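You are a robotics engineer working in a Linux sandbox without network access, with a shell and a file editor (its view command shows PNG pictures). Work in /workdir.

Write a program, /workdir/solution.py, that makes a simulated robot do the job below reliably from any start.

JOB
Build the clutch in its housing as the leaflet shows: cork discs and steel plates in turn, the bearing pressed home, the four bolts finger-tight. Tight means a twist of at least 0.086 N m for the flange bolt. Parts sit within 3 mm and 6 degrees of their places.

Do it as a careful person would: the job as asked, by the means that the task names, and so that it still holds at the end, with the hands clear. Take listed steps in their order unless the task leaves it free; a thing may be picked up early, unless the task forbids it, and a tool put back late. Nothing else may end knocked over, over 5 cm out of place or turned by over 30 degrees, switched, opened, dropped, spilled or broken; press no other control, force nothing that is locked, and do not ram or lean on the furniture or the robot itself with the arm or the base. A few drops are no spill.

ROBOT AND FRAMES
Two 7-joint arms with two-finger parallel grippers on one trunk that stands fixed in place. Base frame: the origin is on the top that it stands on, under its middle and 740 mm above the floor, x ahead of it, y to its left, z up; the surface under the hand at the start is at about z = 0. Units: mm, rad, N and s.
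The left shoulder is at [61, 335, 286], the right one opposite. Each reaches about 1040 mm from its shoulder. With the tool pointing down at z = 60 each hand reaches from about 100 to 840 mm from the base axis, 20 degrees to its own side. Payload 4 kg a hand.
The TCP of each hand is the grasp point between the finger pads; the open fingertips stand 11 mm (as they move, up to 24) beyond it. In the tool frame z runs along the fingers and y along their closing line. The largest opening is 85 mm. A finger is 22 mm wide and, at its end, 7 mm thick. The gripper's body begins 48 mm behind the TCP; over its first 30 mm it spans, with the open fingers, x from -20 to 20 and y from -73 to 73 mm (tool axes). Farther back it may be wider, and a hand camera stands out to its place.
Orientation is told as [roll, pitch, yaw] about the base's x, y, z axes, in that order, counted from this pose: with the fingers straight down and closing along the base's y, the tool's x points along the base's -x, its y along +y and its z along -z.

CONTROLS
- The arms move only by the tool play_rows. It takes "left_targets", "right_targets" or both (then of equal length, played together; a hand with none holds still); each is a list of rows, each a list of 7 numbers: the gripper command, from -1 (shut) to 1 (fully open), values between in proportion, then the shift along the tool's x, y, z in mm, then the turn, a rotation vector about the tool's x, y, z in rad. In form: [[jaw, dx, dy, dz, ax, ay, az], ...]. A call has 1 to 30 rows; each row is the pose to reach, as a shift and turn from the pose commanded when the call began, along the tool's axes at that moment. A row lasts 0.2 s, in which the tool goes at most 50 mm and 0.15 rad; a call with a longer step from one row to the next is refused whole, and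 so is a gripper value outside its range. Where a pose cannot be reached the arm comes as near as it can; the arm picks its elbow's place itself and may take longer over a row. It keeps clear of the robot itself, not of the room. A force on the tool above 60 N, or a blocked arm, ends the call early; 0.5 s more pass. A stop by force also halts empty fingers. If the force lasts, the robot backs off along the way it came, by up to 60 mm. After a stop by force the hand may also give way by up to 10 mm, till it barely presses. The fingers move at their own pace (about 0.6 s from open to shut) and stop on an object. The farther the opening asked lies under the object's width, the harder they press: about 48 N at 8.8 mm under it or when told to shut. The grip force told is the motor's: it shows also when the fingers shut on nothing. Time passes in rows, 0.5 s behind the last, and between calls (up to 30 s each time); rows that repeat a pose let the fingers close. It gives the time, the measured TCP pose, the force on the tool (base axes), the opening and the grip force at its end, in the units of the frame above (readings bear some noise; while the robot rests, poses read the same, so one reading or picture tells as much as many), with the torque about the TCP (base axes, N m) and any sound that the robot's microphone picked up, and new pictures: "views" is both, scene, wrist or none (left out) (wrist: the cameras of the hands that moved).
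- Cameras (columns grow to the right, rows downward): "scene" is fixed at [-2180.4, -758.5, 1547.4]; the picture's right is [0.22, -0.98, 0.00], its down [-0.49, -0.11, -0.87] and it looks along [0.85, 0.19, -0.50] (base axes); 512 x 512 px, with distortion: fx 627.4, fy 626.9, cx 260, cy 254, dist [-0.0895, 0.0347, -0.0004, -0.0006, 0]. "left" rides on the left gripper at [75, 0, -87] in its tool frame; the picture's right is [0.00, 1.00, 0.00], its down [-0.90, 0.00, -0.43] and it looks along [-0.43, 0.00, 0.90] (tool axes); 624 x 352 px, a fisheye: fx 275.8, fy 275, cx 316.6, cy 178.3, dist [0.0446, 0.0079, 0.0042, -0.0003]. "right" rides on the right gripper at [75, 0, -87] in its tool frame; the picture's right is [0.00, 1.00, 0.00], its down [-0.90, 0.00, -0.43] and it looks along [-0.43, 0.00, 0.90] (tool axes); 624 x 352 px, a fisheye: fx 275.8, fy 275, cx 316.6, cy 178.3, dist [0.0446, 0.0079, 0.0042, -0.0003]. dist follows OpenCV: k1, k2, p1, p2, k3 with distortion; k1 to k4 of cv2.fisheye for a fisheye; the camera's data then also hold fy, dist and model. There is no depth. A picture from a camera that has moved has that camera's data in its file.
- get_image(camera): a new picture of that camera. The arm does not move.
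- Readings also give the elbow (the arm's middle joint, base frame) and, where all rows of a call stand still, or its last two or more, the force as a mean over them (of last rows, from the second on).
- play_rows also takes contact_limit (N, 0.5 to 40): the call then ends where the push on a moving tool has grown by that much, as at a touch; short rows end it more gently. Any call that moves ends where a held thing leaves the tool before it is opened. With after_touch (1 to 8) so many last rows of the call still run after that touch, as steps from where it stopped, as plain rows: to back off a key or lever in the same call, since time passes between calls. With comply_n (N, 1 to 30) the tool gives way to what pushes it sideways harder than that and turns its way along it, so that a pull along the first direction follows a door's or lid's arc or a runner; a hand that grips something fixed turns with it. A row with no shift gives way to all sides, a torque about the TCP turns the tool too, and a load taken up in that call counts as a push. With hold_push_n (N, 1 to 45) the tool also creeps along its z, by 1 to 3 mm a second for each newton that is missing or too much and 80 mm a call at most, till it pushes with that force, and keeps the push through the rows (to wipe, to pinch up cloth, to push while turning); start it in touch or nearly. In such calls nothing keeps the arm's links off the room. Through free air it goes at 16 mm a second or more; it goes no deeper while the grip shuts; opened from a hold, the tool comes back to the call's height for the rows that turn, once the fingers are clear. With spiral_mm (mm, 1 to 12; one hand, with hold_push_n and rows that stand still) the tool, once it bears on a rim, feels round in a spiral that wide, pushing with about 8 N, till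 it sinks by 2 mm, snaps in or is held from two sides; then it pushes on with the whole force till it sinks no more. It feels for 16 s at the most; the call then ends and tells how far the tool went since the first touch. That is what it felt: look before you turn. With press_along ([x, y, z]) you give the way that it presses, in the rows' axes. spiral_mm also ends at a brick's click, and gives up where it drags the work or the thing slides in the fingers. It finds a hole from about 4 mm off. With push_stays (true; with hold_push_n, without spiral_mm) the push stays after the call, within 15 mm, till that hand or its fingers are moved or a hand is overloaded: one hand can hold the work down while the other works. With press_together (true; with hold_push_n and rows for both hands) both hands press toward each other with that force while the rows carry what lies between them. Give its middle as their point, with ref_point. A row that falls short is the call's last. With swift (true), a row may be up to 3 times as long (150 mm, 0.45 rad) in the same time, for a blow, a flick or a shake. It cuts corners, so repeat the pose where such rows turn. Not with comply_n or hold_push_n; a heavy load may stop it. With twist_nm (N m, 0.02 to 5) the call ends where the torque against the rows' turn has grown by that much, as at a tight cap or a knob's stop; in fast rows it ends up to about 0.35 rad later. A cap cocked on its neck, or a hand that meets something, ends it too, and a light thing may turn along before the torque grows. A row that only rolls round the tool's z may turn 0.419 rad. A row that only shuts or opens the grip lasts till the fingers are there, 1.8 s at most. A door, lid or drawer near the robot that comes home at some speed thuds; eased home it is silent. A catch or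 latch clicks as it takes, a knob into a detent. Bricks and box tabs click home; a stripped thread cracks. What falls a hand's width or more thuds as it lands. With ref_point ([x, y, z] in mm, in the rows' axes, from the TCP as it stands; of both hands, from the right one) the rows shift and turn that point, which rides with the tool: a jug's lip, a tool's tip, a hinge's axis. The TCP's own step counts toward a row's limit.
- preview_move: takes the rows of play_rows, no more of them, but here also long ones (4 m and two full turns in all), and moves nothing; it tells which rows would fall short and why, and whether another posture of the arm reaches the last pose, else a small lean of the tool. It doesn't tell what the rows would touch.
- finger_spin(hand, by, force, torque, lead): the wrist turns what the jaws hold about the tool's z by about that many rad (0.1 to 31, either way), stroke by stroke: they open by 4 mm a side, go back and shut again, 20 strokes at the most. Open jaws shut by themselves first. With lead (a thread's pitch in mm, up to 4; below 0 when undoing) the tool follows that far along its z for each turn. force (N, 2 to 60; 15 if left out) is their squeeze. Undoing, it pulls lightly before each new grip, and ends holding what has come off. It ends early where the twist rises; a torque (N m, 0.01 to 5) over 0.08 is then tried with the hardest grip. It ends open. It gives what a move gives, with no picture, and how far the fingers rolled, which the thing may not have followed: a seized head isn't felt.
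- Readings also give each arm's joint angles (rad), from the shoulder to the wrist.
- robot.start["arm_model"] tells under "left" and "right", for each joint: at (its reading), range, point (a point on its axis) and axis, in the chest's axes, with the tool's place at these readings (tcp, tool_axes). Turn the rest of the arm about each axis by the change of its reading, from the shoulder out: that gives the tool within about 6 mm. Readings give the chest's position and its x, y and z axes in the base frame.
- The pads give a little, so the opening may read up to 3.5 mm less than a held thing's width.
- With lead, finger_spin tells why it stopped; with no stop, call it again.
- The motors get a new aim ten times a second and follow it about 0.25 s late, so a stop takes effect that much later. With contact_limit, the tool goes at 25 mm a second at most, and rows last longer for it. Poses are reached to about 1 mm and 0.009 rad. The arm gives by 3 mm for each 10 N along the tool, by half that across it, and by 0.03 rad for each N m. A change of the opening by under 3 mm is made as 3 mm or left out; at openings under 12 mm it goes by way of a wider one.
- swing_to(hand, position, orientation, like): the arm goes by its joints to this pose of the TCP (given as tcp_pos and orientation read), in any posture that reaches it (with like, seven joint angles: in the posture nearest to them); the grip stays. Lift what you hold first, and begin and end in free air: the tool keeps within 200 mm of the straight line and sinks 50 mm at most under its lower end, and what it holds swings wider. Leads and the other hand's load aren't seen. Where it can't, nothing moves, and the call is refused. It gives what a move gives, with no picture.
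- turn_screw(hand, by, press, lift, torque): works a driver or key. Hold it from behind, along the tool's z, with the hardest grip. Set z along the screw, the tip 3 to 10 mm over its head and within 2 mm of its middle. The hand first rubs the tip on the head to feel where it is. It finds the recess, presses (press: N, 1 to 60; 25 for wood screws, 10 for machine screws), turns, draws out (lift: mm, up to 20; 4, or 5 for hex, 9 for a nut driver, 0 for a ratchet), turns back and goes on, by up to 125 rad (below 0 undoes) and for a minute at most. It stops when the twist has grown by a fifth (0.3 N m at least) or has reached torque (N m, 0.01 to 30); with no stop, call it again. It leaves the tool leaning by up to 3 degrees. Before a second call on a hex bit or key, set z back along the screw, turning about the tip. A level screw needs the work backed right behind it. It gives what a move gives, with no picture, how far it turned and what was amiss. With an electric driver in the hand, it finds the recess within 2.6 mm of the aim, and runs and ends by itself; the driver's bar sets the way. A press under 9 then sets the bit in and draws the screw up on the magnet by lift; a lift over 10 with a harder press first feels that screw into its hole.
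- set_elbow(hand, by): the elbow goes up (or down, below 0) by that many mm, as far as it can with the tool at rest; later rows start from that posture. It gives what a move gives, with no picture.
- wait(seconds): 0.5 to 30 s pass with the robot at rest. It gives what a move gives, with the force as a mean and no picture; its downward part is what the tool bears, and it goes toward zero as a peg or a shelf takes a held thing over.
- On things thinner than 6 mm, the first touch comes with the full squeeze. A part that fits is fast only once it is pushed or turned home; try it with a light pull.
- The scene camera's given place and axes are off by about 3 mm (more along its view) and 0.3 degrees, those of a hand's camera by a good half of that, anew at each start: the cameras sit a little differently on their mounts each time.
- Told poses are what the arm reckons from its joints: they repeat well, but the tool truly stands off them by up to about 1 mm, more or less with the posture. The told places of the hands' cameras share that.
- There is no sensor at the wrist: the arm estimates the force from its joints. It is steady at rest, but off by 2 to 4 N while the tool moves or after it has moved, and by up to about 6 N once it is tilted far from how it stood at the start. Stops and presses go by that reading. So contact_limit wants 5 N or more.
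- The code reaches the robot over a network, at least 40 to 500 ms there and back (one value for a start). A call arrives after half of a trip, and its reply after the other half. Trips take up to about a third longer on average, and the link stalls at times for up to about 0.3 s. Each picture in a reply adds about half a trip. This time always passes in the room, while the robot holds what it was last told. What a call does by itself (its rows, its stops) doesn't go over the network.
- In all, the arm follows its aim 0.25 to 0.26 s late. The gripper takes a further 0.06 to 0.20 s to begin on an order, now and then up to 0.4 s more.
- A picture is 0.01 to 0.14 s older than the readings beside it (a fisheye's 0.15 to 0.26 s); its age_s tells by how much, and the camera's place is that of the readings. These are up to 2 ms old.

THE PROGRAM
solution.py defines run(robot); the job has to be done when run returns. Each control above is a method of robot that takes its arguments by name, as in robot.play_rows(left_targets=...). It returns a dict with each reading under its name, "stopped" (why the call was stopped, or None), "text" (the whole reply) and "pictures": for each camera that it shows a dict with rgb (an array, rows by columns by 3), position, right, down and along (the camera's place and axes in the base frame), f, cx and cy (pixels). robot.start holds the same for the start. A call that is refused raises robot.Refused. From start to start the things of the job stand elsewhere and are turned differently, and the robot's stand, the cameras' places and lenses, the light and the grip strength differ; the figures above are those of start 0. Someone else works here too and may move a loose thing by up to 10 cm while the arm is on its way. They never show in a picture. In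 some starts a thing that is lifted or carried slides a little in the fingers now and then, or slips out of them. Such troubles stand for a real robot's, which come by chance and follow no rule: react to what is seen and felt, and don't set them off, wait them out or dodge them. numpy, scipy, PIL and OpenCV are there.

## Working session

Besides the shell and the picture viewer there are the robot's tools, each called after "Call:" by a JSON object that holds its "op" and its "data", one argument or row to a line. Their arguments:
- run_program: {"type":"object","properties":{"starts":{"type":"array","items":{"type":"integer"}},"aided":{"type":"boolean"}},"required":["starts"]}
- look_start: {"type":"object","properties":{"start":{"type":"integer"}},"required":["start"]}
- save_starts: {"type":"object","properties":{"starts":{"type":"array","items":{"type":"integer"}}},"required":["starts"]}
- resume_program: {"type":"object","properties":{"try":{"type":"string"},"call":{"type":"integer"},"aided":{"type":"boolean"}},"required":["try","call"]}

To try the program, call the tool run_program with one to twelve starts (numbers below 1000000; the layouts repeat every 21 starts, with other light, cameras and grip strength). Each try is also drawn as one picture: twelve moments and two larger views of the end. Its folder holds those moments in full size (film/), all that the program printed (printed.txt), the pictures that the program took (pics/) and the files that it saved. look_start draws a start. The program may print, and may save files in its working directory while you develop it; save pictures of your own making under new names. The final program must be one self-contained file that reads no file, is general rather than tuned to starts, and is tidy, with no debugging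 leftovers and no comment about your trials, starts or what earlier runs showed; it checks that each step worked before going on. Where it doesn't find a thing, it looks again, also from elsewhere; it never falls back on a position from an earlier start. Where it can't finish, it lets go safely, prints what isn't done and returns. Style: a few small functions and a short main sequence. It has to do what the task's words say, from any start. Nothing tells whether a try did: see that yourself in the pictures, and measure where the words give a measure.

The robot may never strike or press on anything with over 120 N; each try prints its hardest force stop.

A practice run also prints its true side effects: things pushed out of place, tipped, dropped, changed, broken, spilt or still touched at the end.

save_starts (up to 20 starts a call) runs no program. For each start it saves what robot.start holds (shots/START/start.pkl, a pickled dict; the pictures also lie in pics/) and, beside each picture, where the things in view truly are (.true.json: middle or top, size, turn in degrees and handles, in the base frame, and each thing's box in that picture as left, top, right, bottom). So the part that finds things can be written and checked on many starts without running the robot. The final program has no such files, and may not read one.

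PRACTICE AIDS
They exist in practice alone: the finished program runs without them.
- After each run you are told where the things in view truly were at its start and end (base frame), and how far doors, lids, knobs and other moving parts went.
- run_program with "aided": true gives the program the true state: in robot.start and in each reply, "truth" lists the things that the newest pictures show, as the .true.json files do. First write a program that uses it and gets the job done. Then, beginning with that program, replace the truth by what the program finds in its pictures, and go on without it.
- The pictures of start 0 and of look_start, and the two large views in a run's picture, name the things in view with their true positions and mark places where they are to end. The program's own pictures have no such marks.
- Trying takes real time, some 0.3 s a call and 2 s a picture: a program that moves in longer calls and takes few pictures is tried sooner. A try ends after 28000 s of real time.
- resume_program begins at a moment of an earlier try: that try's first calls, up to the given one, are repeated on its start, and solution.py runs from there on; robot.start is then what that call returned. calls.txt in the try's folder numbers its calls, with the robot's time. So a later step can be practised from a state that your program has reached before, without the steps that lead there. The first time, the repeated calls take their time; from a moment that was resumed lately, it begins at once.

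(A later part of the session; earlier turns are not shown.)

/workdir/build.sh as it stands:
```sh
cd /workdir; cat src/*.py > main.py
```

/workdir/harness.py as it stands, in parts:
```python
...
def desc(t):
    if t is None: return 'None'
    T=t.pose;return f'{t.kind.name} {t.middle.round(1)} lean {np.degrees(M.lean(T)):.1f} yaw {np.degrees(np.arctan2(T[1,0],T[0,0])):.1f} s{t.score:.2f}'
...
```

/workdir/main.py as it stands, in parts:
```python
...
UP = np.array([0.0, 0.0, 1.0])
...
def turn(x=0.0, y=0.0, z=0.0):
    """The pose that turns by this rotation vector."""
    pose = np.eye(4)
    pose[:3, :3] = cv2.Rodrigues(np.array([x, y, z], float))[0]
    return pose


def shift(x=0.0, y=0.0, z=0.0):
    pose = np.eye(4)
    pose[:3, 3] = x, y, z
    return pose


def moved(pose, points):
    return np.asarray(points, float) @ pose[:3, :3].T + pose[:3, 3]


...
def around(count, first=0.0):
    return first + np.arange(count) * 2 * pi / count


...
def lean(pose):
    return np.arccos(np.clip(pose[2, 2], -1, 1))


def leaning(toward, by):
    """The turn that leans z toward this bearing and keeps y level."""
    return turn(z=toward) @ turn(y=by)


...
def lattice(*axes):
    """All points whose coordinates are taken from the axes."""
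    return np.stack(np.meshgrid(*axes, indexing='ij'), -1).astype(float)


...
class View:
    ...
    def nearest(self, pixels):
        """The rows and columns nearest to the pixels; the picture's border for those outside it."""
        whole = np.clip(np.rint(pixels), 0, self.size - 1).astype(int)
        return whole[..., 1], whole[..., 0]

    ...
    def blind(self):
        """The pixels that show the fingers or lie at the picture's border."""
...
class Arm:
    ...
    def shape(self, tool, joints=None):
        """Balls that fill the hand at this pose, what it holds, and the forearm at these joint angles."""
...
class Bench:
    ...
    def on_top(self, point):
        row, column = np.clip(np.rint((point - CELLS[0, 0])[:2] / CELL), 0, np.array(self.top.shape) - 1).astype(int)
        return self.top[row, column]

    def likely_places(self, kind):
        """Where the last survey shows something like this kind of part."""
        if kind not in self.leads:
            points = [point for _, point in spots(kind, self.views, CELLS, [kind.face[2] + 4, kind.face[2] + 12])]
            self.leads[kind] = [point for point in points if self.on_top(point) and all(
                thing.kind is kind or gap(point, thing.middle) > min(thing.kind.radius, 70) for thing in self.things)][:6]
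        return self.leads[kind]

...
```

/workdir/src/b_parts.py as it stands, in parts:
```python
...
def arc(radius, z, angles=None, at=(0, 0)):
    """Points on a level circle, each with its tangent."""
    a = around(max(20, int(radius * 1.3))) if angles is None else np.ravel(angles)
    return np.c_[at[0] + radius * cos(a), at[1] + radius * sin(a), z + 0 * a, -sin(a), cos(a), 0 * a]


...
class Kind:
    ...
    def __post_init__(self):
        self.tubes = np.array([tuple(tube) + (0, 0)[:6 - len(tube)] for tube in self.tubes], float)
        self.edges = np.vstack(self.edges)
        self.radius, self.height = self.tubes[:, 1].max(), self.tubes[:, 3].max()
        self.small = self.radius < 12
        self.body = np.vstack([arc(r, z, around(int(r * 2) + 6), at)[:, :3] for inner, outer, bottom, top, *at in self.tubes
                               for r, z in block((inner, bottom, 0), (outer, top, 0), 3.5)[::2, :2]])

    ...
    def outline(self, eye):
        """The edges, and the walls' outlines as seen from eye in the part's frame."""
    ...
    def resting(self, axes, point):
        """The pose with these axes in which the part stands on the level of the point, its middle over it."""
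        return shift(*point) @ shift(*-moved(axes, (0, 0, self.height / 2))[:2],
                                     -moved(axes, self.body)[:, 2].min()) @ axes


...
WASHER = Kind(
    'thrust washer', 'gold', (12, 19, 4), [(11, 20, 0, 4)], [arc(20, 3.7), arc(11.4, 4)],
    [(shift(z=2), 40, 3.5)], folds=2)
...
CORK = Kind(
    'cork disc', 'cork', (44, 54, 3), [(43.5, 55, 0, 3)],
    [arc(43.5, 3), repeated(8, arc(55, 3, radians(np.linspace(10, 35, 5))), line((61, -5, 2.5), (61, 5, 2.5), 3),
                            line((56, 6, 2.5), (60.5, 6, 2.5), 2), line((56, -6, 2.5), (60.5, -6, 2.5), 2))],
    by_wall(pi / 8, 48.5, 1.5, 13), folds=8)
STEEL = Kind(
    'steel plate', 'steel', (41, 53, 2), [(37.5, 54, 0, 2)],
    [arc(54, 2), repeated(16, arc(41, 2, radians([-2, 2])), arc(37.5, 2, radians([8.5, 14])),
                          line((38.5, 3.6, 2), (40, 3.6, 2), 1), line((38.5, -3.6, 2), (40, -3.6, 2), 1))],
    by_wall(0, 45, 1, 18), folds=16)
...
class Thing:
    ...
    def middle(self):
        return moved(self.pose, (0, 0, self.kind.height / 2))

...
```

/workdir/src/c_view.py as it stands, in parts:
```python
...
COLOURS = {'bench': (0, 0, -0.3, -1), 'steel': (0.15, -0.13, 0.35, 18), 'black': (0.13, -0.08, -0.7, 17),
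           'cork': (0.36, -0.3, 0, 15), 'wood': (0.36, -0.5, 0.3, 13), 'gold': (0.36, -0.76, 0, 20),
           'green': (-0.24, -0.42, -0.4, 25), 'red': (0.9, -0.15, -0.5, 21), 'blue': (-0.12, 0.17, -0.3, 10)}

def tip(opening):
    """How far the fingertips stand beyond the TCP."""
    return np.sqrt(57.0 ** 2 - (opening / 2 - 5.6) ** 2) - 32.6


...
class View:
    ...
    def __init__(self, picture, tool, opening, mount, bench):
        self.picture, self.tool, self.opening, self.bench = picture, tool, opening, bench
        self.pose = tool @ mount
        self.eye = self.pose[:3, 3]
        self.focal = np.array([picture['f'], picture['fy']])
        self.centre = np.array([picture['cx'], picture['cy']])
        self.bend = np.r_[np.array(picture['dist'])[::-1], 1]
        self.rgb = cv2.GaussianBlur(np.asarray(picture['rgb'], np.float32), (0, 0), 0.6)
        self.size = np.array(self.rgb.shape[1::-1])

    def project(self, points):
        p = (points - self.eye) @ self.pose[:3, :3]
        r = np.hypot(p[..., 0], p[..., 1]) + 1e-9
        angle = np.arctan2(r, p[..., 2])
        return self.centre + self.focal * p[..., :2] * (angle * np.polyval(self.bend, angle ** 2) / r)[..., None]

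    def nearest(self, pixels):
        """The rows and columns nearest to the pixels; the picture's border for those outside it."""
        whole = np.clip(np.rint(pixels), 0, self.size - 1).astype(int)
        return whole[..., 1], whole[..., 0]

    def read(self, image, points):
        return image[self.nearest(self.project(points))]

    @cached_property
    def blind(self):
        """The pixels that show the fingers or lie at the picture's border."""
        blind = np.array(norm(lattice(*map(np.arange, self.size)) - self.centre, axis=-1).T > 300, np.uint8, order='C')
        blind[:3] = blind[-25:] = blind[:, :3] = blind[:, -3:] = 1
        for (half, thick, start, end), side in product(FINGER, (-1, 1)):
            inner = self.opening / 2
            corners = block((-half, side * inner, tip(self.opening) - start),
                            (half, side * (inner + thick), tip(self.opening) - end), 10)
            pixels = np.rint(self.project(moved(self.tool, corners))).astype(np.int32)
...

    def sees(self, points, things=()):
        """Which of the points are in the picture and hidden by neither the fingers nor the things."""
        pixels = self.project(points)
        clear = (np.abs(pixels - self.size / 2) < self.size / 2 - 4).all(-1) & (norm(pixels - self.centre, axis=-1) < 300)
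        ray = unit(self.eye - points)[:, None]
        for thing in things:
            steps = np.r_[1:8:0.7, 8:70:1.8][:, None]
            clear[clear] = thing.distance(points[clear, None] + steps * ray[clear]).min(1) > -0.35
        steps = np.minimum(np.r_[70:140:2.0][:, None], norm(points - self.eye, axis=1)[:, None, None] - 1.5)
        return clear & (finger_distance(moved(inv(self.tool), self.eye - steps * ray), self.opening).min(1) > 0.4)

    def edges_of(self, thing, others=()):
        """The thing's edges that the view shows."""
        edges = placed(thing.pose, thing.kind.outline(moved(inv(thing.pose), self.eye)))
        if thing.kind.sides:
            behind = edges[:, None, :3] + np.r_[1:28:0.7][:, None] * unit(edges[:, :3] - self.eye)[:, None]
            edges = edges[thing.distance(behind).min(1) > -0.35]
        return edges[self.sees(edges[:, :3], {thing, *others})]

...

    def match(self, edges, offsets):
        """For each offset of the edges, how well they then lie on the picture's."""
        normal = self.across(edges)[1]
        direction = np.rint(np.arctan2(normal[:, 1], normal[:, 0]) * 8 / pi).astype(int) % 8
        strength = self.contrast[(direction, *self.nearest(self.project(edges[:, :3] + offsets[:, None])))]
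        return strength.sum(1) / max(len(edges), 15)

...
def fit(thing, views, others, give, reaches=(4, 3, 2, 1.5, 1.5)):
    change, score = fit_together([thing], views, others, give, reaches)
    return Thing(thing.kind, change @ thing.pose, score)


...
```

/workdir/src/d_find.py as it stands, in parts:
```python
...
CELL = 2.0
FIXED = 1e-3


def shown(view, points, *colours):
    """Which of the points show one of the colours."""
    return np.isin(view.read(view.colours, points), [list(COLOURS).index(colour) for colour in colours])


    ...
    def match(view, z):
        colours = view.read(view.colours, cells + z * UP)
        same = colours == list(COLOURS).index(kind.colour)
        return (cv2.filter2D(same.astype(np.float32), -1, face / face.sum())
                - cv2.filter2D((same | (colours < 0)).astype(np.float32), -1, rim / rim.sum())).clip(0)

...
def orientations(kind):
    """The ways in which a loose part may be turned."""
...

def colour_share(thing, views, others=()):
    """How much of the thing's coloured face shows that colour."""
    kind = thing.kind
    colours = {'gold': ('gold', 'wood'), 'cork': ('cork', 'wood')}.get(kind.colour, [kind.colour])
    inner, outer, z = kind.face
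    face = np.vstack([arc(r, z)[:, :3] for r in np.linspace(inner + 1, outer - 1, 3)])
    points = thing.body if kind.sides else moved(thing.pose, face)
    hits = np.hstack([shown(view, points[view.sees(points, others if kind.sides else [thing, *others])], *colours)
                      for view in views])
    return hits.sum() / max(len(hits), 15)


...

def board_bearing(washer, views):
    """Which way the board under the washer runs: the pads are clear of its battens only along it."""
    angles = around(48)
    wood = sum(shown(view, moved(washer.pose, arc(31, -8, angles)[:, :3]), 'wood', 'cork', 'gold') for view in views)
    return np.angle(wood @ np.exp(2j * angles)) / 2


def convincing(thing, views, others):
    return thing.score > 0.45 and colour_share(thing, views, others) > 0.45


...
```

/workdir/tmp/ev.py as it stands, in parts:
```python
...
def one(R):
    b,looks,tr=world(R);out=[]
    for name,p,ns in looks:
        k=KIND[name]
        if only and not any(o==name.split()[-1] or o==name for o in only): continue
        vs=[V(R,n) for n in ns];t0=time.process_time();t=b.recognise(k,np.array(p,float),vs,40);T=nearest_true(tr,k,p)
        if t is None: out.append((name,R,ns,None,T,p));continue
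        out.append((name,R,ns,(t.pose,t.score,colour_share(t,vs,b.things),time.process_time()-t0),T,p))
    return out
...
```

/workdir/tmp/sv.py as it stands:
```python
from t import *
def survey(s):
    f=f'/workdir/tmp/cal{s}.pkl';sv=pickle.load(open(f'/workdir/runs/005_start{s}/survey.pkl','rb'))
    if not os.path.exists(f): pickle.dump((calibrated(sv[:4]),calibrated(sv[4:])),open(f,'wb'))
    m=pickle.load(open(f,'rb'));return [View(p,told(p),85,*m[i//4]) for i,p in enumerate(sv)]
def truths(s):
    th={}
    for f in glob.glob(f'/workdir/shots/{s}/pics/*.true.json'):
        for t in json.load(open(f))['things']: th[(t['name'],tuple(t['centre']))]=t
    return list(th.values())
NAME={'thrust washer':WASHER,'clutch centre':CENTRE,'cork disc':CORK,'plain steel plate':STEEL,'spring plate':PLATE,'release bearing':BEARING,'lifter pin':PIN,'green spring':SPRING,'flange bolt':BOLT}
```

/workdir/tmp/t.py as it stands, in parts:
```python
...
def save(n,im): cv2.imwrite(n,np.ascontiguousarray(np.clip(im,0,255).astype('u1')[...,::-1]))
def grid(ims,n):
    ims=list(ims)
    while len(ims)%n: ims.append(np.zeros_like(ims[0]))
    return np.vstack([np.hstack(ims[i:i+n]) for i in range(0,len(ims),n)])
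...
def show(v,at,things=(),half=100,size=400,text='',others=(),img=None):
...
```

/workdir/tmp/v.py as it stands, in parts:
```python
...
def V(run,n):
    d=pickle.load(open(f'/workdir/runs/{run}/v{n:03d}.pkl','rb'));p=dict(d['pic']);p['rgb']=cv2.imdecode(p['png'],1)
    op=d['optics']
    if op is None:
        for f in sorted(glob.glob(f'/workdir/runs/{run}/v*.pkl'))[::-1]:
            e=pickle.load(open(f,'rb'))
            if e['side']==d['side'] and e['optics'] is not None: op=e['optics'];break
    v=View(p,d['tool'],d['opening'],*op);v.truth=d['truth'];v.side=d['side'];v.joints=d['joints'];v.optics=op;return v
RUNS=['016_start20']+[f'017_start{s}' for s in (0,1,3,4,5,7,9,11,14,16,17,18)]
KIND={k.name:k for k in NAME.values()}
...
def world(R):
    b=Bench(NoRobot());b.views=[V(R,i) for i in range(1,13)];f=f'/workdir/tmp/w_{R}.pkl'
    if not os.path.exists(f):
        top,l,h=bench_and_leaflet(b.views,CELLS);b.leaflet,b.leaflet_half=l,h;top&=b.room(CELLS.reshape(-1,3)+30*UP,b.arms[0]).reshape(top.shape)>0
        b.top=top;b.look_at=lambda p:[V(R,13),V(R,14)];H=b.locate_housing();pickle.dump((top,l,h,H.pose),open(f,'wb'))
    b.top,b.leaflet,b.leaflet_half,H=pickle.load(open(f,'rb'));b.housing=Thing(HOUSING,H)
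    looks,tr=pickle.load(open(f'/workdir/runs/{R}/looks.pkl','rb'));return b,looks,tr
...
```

View /workdir/tmp/a.png

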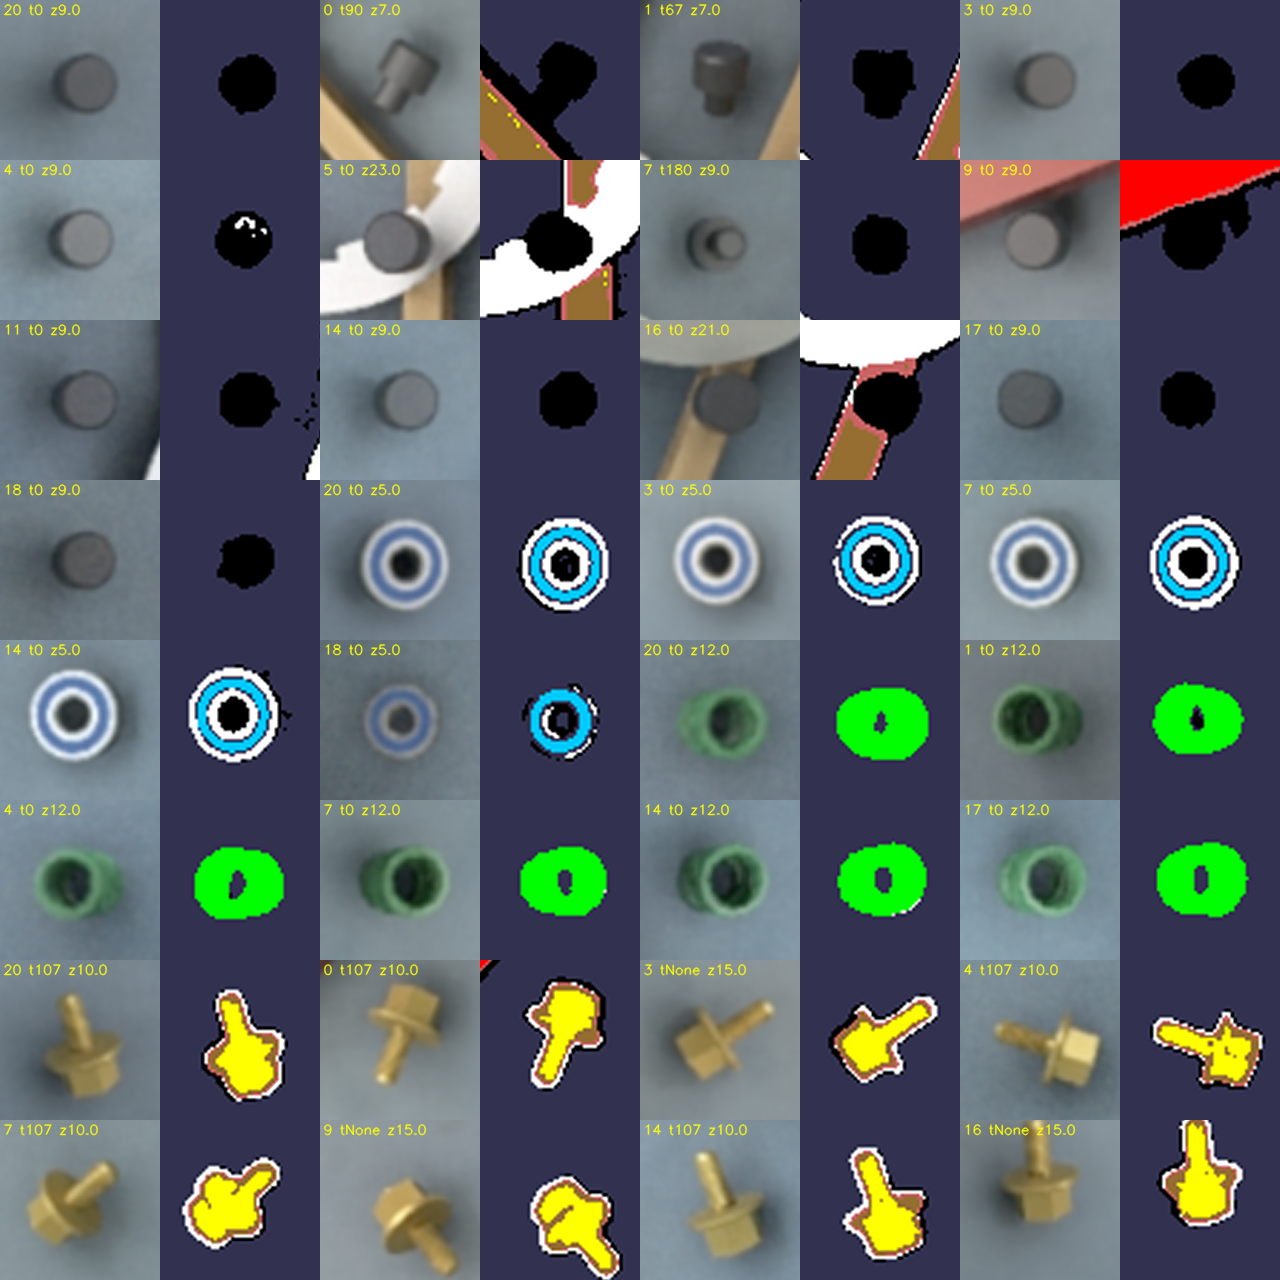

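```bash
cd /workdir; python - <<'E'
p='src/c_view.py';s=open(p).read()
a=s.index("    @cached_property\n    def contrast");b=s.index("    def sees(")
s=s[:a]+'''    def mask(self, kind):
        """The pixels that show the colour of a kind of part, with small holes filled."""
        if kind not in self.masks:
            same = np.isin(self.colours, [list(COLOURS).index(colour) for colour in kind.colours])
            self.masks[kind] = cv2.morphologyEx(same.astype(np.float32), cv2.MORPH_CLOSE, DISC)
        return self.masks[kind]

    def contrast(self, kind):
        """For eight directions, how much the picture changes at every pixel; or the mask, for a part told by outline."""
        key = kind if kind and kind.sides else None
        if key not in self.contrasts:
            soft = cv2.GaussianBlur(60 * self.mask(key) if key else self.rgb, (0, 0), 1.3 if key else 0.8)
            dx, dy = (np.atleast_3d(cv2.Sobel(soft, -1, *order)) / 3 for order in ((1, 0), (0, 1)))
            change = np.array([norm(dx * cos(a) + dy * sin(a), axis=-1) for a in around(16)[:8]], np.float32)
            self.contrasts[key] = np.sqrt(np.minimum(change, 70))
        return self.contrasts[key]

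    def silhouette(self, thing):
        """The pixels that the thing covers."""
        image = np.zeros(self.rgb.shape[:2], np.uint8)
        for _, radius, bottom, top, *at in thing.kind.tubes:
            rims = np.vstack([arc(radius, z, at=at)[:, :3] for z in (bottom, top)])
            pixels = np.rint(8 * self.project(moved(thing.pose, rims))).astype(np.int32)
            cv2.fillConvexPoly(image, cv2.convexHull(pixels), 1, shift=3)
        return image

'''+s[b:]
s=s.replace("        self.size = np.array(self.rgb.shape[1::-1])\n","        self.size = np.array(self.rgb.shape[1::-1])\n        self.masks, self.contrasts = {}, {}\n")
s=s.replace("def match(self, edges, offsets):","def match(self, edges, offsets, kind=None):")
s=s.replace("strength = self.contrast[(direction","strength = self.contrast(kind)[(direction")
s=s.replace("\n\ndef tip(opening):","DISC = cv2.getStructuringElement(cv2.MORPH_ELLIPSE, (11, 11))\n\n\ndef tip(opening):",1)
open(p,'w').write(s)

p='src/b_parts.py';s=open(p).read()
s=s.replace("        self.small = self.radius < 12\n","        self.small = self.radius < 12\n        self.colours = [self.colour] + ['wood'] * (self.colour in ('gold', 'cork'))\n")
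open(p,'w').write(s)

p='src/d_find.py';s=open(p).read()
a=s.index("def colour_share(");b=s.index("def board_bearing(")
s=s[:a]+'''def likeness(thing, views, others=()):
    """How well the part's colour in the views covers its face, or agrees with its silhouette."""
    kind = thing.kind
    if kind.sides:
        both = either = 0
        for view in views:
            inside = view.silhouette(thing)
            near = (cv2.dilate(inside, DISC) > 0) & ~view.blind
            both += np.minimum(inside, view.mask(kind))[near].sum()
            either += np.maximum(inside, view.mask(kind))[near].sum()
        return both / max(either, 100)
    inner, outer, z = kind.face
    points = moved(thing.pose, np.vstack([arc(r, z)[:, :3] for r in np.linspace(inner + 1, outer - 1, 3)]))
    hits = np.hstack([shown(view, points[view.sees(points, [thing, *others])], *kind.colours) for view in views])
    return hits.sum() / max(len(hits), 15)


def merit(thing, views, others):
    return thing.score + (5 if thing.kind.sides else 1) * likeness(thing, views, others)


def at_rest(thing, views, others):
    """The thing, set to the nearest lean and level at which such a part lies, and fitted there."""
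    kind, pose = thing.kind, thing.pose
    toward = np.arctan2(pose[1, 2], pose[0, 2])
    rest = radians(min(kind.leans, key=lambda degrees: abs(radians(degrees) - lean(pose))))
    axes = leaning(toward, rest) @ inv(leaning(toward, lean(pose))) @ shift(*-pose[:3, 3]) @ pose
    bottom = thing.middle[2] - moved(kind.resting(axes, 0 * UP), (0, 0, kind.height / 2))[2]
    level = 0 if bottom < 4.5 else RAILS if abs(bottom - RAILS) < 2.5 and kind in (CORK, STEEL) else bottom
    guess = Thing(kind, kind.resting(axes, (*thing.middle[:2], level)))
    return fit(guess, views, others, (3, 3, 2 if level == bottom else 0.05, FIXED, FIXED, 0.2), (2, 1.5, 1.5))


def measure(kind, point, views, others):
    """The part whose coloured face lies near the point, fitted to the views."""
    offsets = lattice(*[np.arange(-2.4, 2.5, 1.2)] * 2, np.arange(-6, 6.1, 1.5)).reshape(-1, 3)
    guesses = []
    for axes in orientations(kind):
        guess = Thing(kind, shift(*point) @ axes @ shift(z=-kind.face[2]))
        matches = sum(view.match(view.edges_of(guess), offsets, kind) for view in views)
        guesses.append((matches.max(), Thing(kind, shift(*offsets[matches.argmax()]) @ guess.pose)))
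    guesses.sort(key=lambda guess: -guess[0])
    reaches = (2, 1.5, 1.5) if kind.small else (4, 3, 2, 1.5, 1.5)
    free = [fit(guess, views, others, (3, 3, 3, 0.1, 0.1, 0.1), reaches) for _, guess in guesses[:5]]
    rested = [at_rest(thing, views, others) for thing in free + [guess for _, guess in guesses[:5] if kind.small]]
    thing = max(free + rested, key=lambda thing: merit(thing, views, others) + (thing in rested) * (0.3 if kind.small else 0.12))
    if kind.small:
        toward = np.arctan2(thing.pose[1, 2], thing.pose[0, 2])
        thing.pose = shift(*thing.pose[:3, 3]) @ leaning(toward, lean(thing.pose))
    if kind is WASHER:
        thing.pose = thing.pose @ turn(z=board_bearing(thing, views) - pi / 2)
    return thing


'''+s[b:]
s=s.replace("return thing.score > 0.45 and colour_share(thing, views, others) > 0.45","return thing.score > 0.4 and likeness(thing, views, others) > (0.65 if thing.kind.sides else 0.45)")
s=s.replace("FIXED = 1e-3\n","FIXED = 1e-3\nRAILS = 12\n")
open(p,'w').write(s)
E
sh build.sh; cd tmp; sed -i 's/colour_share/likeness/' ev.py; timeout 570 python ev.py spring,pin,bolt,bearing | grep -v "no truth"
```

```text
   OFF 017_start17 [33, 34] bearing [ 526.8 -110.2    4.5] lean 0.0 yaw -4.1 s0.73 [527.0, -108.0, 5.0] 0
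bearing 13 of 13 mean [0.5  0.57 0.5  0.   0.75 0.79 0.54] min [0.67 0.68]
   OFF 016_start20 [17, 18] lifter pin [ 169.6 -712.7   16.4] lean 180.0 yaw 18.7 s0.97 [169.0, -713.0, 9.0] 0
   OFF 017_start0 [25, 26] lifter pin [ 200.4 -561.     4.6] lean 29.5 yaw 170.0 s0.70 [198.0, -561.0, 7.0] 90
   OFF 017_start3 [19, 20] lifter pin [ 483.5 -507.7   15.6] lean 180.0 yaw 55.6 s1.00 [484.0, -508.0, 9.0] 0
   OFF 017_start9 [19, 20] lifter pin [ 311.8 -752.7   18.8] lean 160.8 yaw -108.5 s0.71 [312.0, -753.0, 9.0] 0
   OFF 017_start11 [29, 30] lifter pin [ 466.6 -288.8   16. ] lean 180.0 yaw 16.0 s0.79 [466.0, -289.0, 9.0] 0
   OFF 017_start14 [33, 34] lifter pin [ 478.6 -412.6   15.7] lean 180.0 yaw -145.2 s1.00 [479.0, -413.0, 9.0] 0
   OFF 017_start16 [27, 28] lifter pin [ 443.7 -325.7   28.3] lean 180.0 yaw -107.6 s0.83 [443.0, -325.0, 21.0] 0
   OFF 017_start17 [25, 26] lifter pin [ 526.5 -208.7   15.9] lean 180.0 yaw 0.6 s0.99 [527.0, -207.0, 9.0] 0
   OFF 017_start18 [21, 22] lifter pin [ 496.4 -546.    16.8] lean 180.0 yaw -148.2 s1.00 [496.0, -546.0, 9.0] 0
lifter pin 13 of 13 mean [  0.59   0.46   4.95 114.02   0.91   0.75   1.78] min [0.7  0.69]
   MISS spring 017_start0 [39, 40] [ 81. -45.  12.] 0
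   OFF 017_start3 [47, 48] spring [116.3 456.8  10.9] lean 12.4 yaw 31.7 s0.74 [117.0, 457.0, 12.0] 0
spring 51 of 52 mean [0.49 0.47 0.09 0.24 0.71 0.83 0.76] min [0.44 0.78]
   OFF 017_start5 [19, 20] flange bolt [ 134.5 -270.4   10.2] lean 106.4 yaw 72.3 s0.59 [134.0, -270.0, 10.0] 112
   OFF 017_start17 [23, 24] flange bolt [   1.9 -217.9   10.2] lean 106.4 yaw 126.5 s0.79 [4.0, -217.0, 10.0] 107
   OFF 017_start18 [19, 20] flange bolt [ 214.7 -636.4   10.2] lean 106.4 yaw -82.4 s0.59 [215.0, -637.0, 10.0] 112
flange bolt 44 of 52 mean [0.49 0.39 0.21 0.83 0.71 0.81 2.21] min [0.58 0.74]
```

```bash
cd /workdir/tmp; cat > c.py <<'E'
from v import *
R='017_start0';b,looks,tr=world(R);p=np.array([81,-45,12.]);print(b.on_top(p),gap(p,b.housing.middle))
vs=[V(R,39),V(R,40)];t=measure(SPRING,p,vs,[]);print(desc(t),likeness(t,vs))
for R in RUNS:
    b,looks,tr=world(R);o=R[9:]
    for name,k in KIND.items():
        L=b.likely_places(k);T=[p for n,p,_ in looks if n==name] if k is not CORK else [t['centre'] for t in tr if t['name']==name]
        o+=f' | {name[:6]} '+''.join('*' if any(gap(p,c)<15 for c in T) else '.' for p in L)+'?'*sum(not any(gap(p,c)<15 for p in L) for c in T)
    print(o)
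E
python c.py
```

```text
True 251.64893641975473
spring [ 81.6 -45.2  12. ] lean 0.0 yaw 156.6 s0.45 0.47097194
20 | thrust *..... | clutch .*.... | cork d ****.. | steel  **....? | spring *..... | bearin * | lifter *..... | spring **** | flange ....**??
0 | thrust *.... | clutch .*.... | cork d ****.. | steel  ***... | spring *..... | bearin * | lifter ..*... | spring **** | flange ....**??
1 | thrust *... | clutch .*.... | cork d ****.. | steel  ***... | spring *..... | bearin * | lifter *..... | spring **** | flange ...***?
3 | thrust *.... | clutch *..... | cork d ****.. | steel  ***... | spring .*.... | bearin * | lifter .*.... | spring **** | flange ....**??
4 | thrust *.... | clutch .*.... | cork d ****.. | steel  **....? | spring *..... | bearin *. | lifter *..... | spring **** | flange *...**?
5 | thrust *.... | clutch .*.... | cork d ****.. | steel  **....? | spring *..... | bearin * | lifter *..... | spring **** | flange **.*..?
7 | thrust *.. | clutch .*.... | cork d ****.. | steel  ***... | spring *..... | bearin ? | lifter .*.... | spring **** | flange ...*.*??
9 | thrust *... | clutch .*.... | cork d ****.. | steel  **.*.. | spring *..... | bearin * | lifter .*.... | spring **** | flange *....*??
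11 | thrust *... | clutch .*.... | cork d ****.. | steel  ***... | spring *..... | bearin * | lifter *..... | spring **** | flange ....**??
14 | thrust *.... | clutch *..... | cork d ****.. | steel  ***... | spring .*.... | bearin * | lifter *..... | spring **** | flange *....*??
16 | thrust *.... | clutch *..... | cork d ****.. | steel  **.*.. | spring .*.... | bearin * | lifter .*.... | spring **** | flange **....??
17 | thrust *.... | clutch .*.... | cork d ****.. | steel  **.*.. | spring *..... | bearin * | lifter *..... | spring **** | flange **...*?
18 | thrust *..... | clutch *..... | cork d ****.. | steel  ***... | spring .*.... | bearin ? | lifter .*.... | spring **** | flange .*..**?
```

```bash
cd /workdir/tmp; cat > c.py <<'E'
from v import *
ims=[]
def add(v,c,h=28): ims.extend([show(v,c,[],h,160,img=255*(v.rgb/255)**.7),show(v,c,[],h,160,img=PAL[v.colours])])
R='017_start0';p=np.array([81,-45,12.]);add(V(R,39),p,60);add(V(R,40),p,60)
for R,c in (('017_start7',(73,-687,9)),('017_start18',(93,-409,9)),('017_start3',(472,-350,9))):
    b,looks,tr=world(R);vs=sorted(b.views,key=lambda v:v.blind[v.nearest(v.project(np.array(c,float)))]*1e4+gap(v.eye,c))[:2]
    for v in vs: add(v,c,16)
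save('a.png',grid(ims,8))
E
python c.py
```

```text
(no output)
```

View /workdir/tmp/a.png

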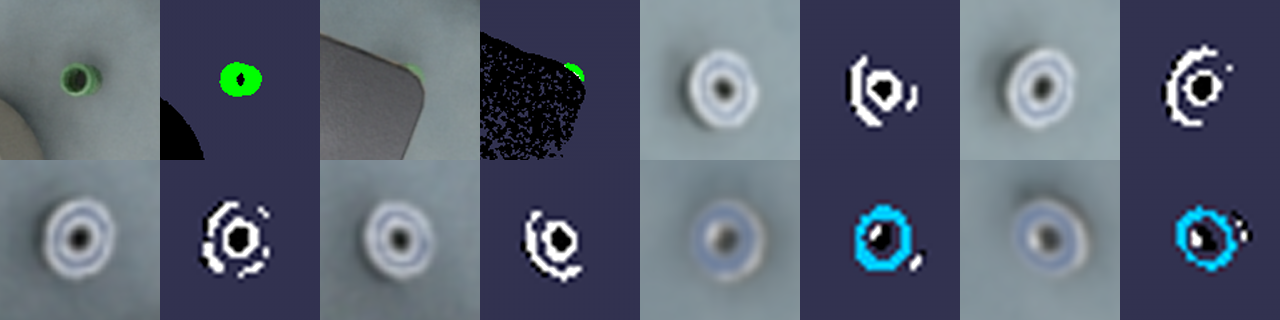

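```bash
cd /workdir/tmp; cat > c.py <<'E'
from v import *
for R in RUNS:
    b,looks,tr=world(R);c=np.array([t['centre'] for t in tr if t['name']=='release bearing'][0],float);c[2]=9
    vs=sorted(b.views,key=lambda v:v.blind[v.nearest(v.project(c))]*1e4+gap(v.eye,c))[:2];o=[]
    for v in vs:
        l=np.log((v.read(v.rgb,c+arc(8,0)[:,:3])+8)/(v.bench+8)).mean(0);o.append(np.array([l[0]-l[1],l[2]-l[1],l[1]]))
    print(R[9:],*o,vs[0].bench)
ims=[]
for R,ns in (('017_start0',(39,40)),('017_start14',(39,40,43,44)),('017_start7',(39,40)),('017_start18',(1,))):
    for n in ns:
        v=V(R,n);im=(255*(v.rgb/255)**.7).astype('u1')
        for z,col in ((0,(255,0,0)),(50,(0,255,0)),(100,(0,255,255))):
            for u in v.project(arc(50,z)[:,:3]): cv2.circle(im,(int(u[0]),int(u[1])),1,col,-1)
        cv2.putText(im,f'{R[9:]} {n} {v.eye.round()}',(5,20),0,.6,(255,255,0),2);ims.append(im)
save('a.png',grid(ims[:8],2))
E
python c.py
```

```text
20 [ 0.02  0.11 -0.05] [-0.04  0.18 -0.16] [ 81.  98. 110.]
0 [-0.03  0.16 -0.16] [-0.01  0.14 -0.11] [104. 120. 126.]
1 [-0.01  0.13 -0.18] [ 0.    0.12 -0.16] [72. 85. 93.]
3 [-0.03  0.16 -0.13] [-0.01  0.13 -0.04] [ 99. 113. 120.]
4 [-0.01  0.15 -0.16] [-0.03  0.17 -0.14] [ 92. 112. 123.]
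5 [-0.    0.14 -0.24] [-0.    0.13 -0.15] [ 84.  94. 103.]
7 [0.1  0.01 0.48] [0.1  0.02 0.46] [ 85. 102. 108.]
9 [-0.    0.14 -0.14] [-0.02  0.15 -0.15] [ 97. 109. 114.]
11 [-0.04  0.18 -0.11] [0.   0.12 0.08] [ 74.  89. 103.]
14 [0.01 0.12 0.17] [0.   0.12 0.09] [ 86. 107. 121.]
16 [-0.04  0.16 -0.16] [-0.04  0.17 -0.19] [ 86. 101. 110.]
17 [ 0.02  0.08 -0.11] [-0.    0.14 -0.19] [ 93. 115. 129.]
18 [0.07 0.05 0.28] [0.08 0.04 0.32] [ 77.  91. 100.]
```

View /workdir/tmp/a.png

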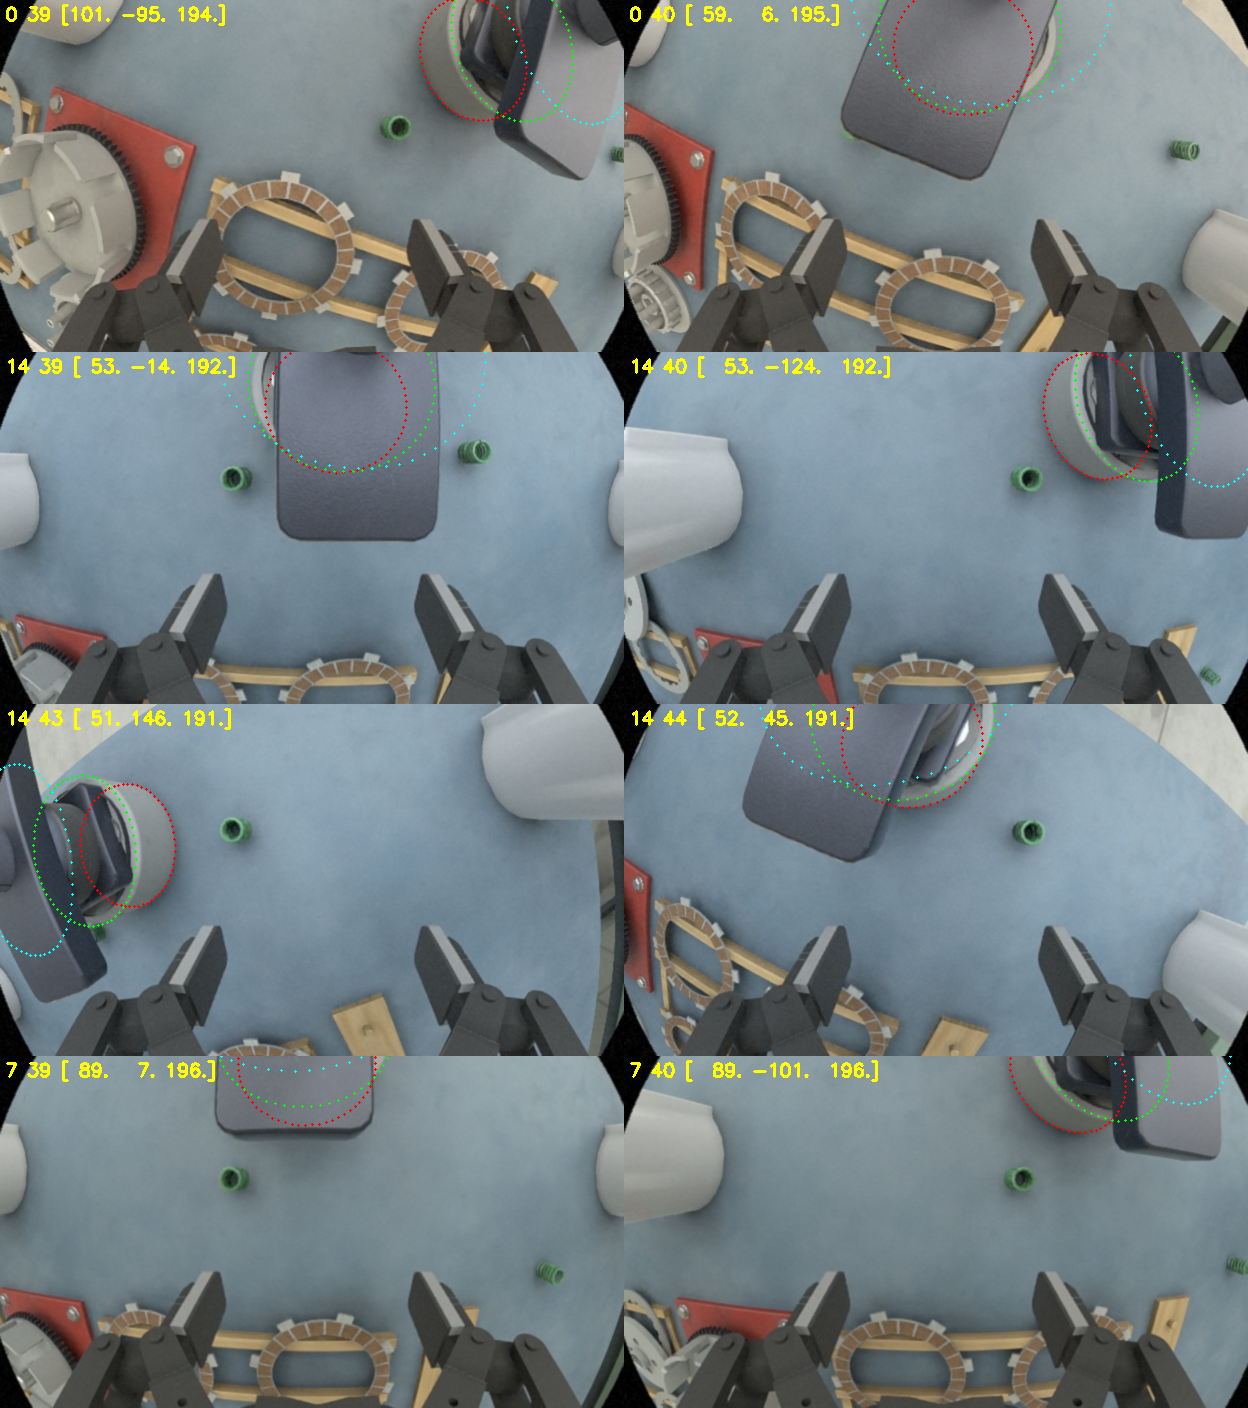

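```bash
cd /workdir/tmp; cat > c.py <<'E'
from v import *
from scipy.optimize import least_squares
def tri(obs):
    r=least_squares(lambda p:np.hstack([V(R,n).project(p)-u for R,n,u in obs]),[60,0,120.]);return r.x,r.fun
print(tri([('017_start14',39,(282,186)),('017_start14',40,(556,186)),('017_start7',39,(218,70)),('017_start7',40,(510,100))]))
print(tri([('017_start14',39,(436,186)),('017_start7',39,(372,70)),('017_start7',40,(595,104))]))
E
python c.py
```

```text
(array([ 72.92, -25.42, 104.47]), array([-0.87,  0.26, -2.29, -0.03,  1.17,  8.39,  3.8 , -9.98]))
(array([ 71.87,  25.64, 106.46]), array([-1.98, -0.99,  0.98,  2.49,  2.09, -2.28]))
```

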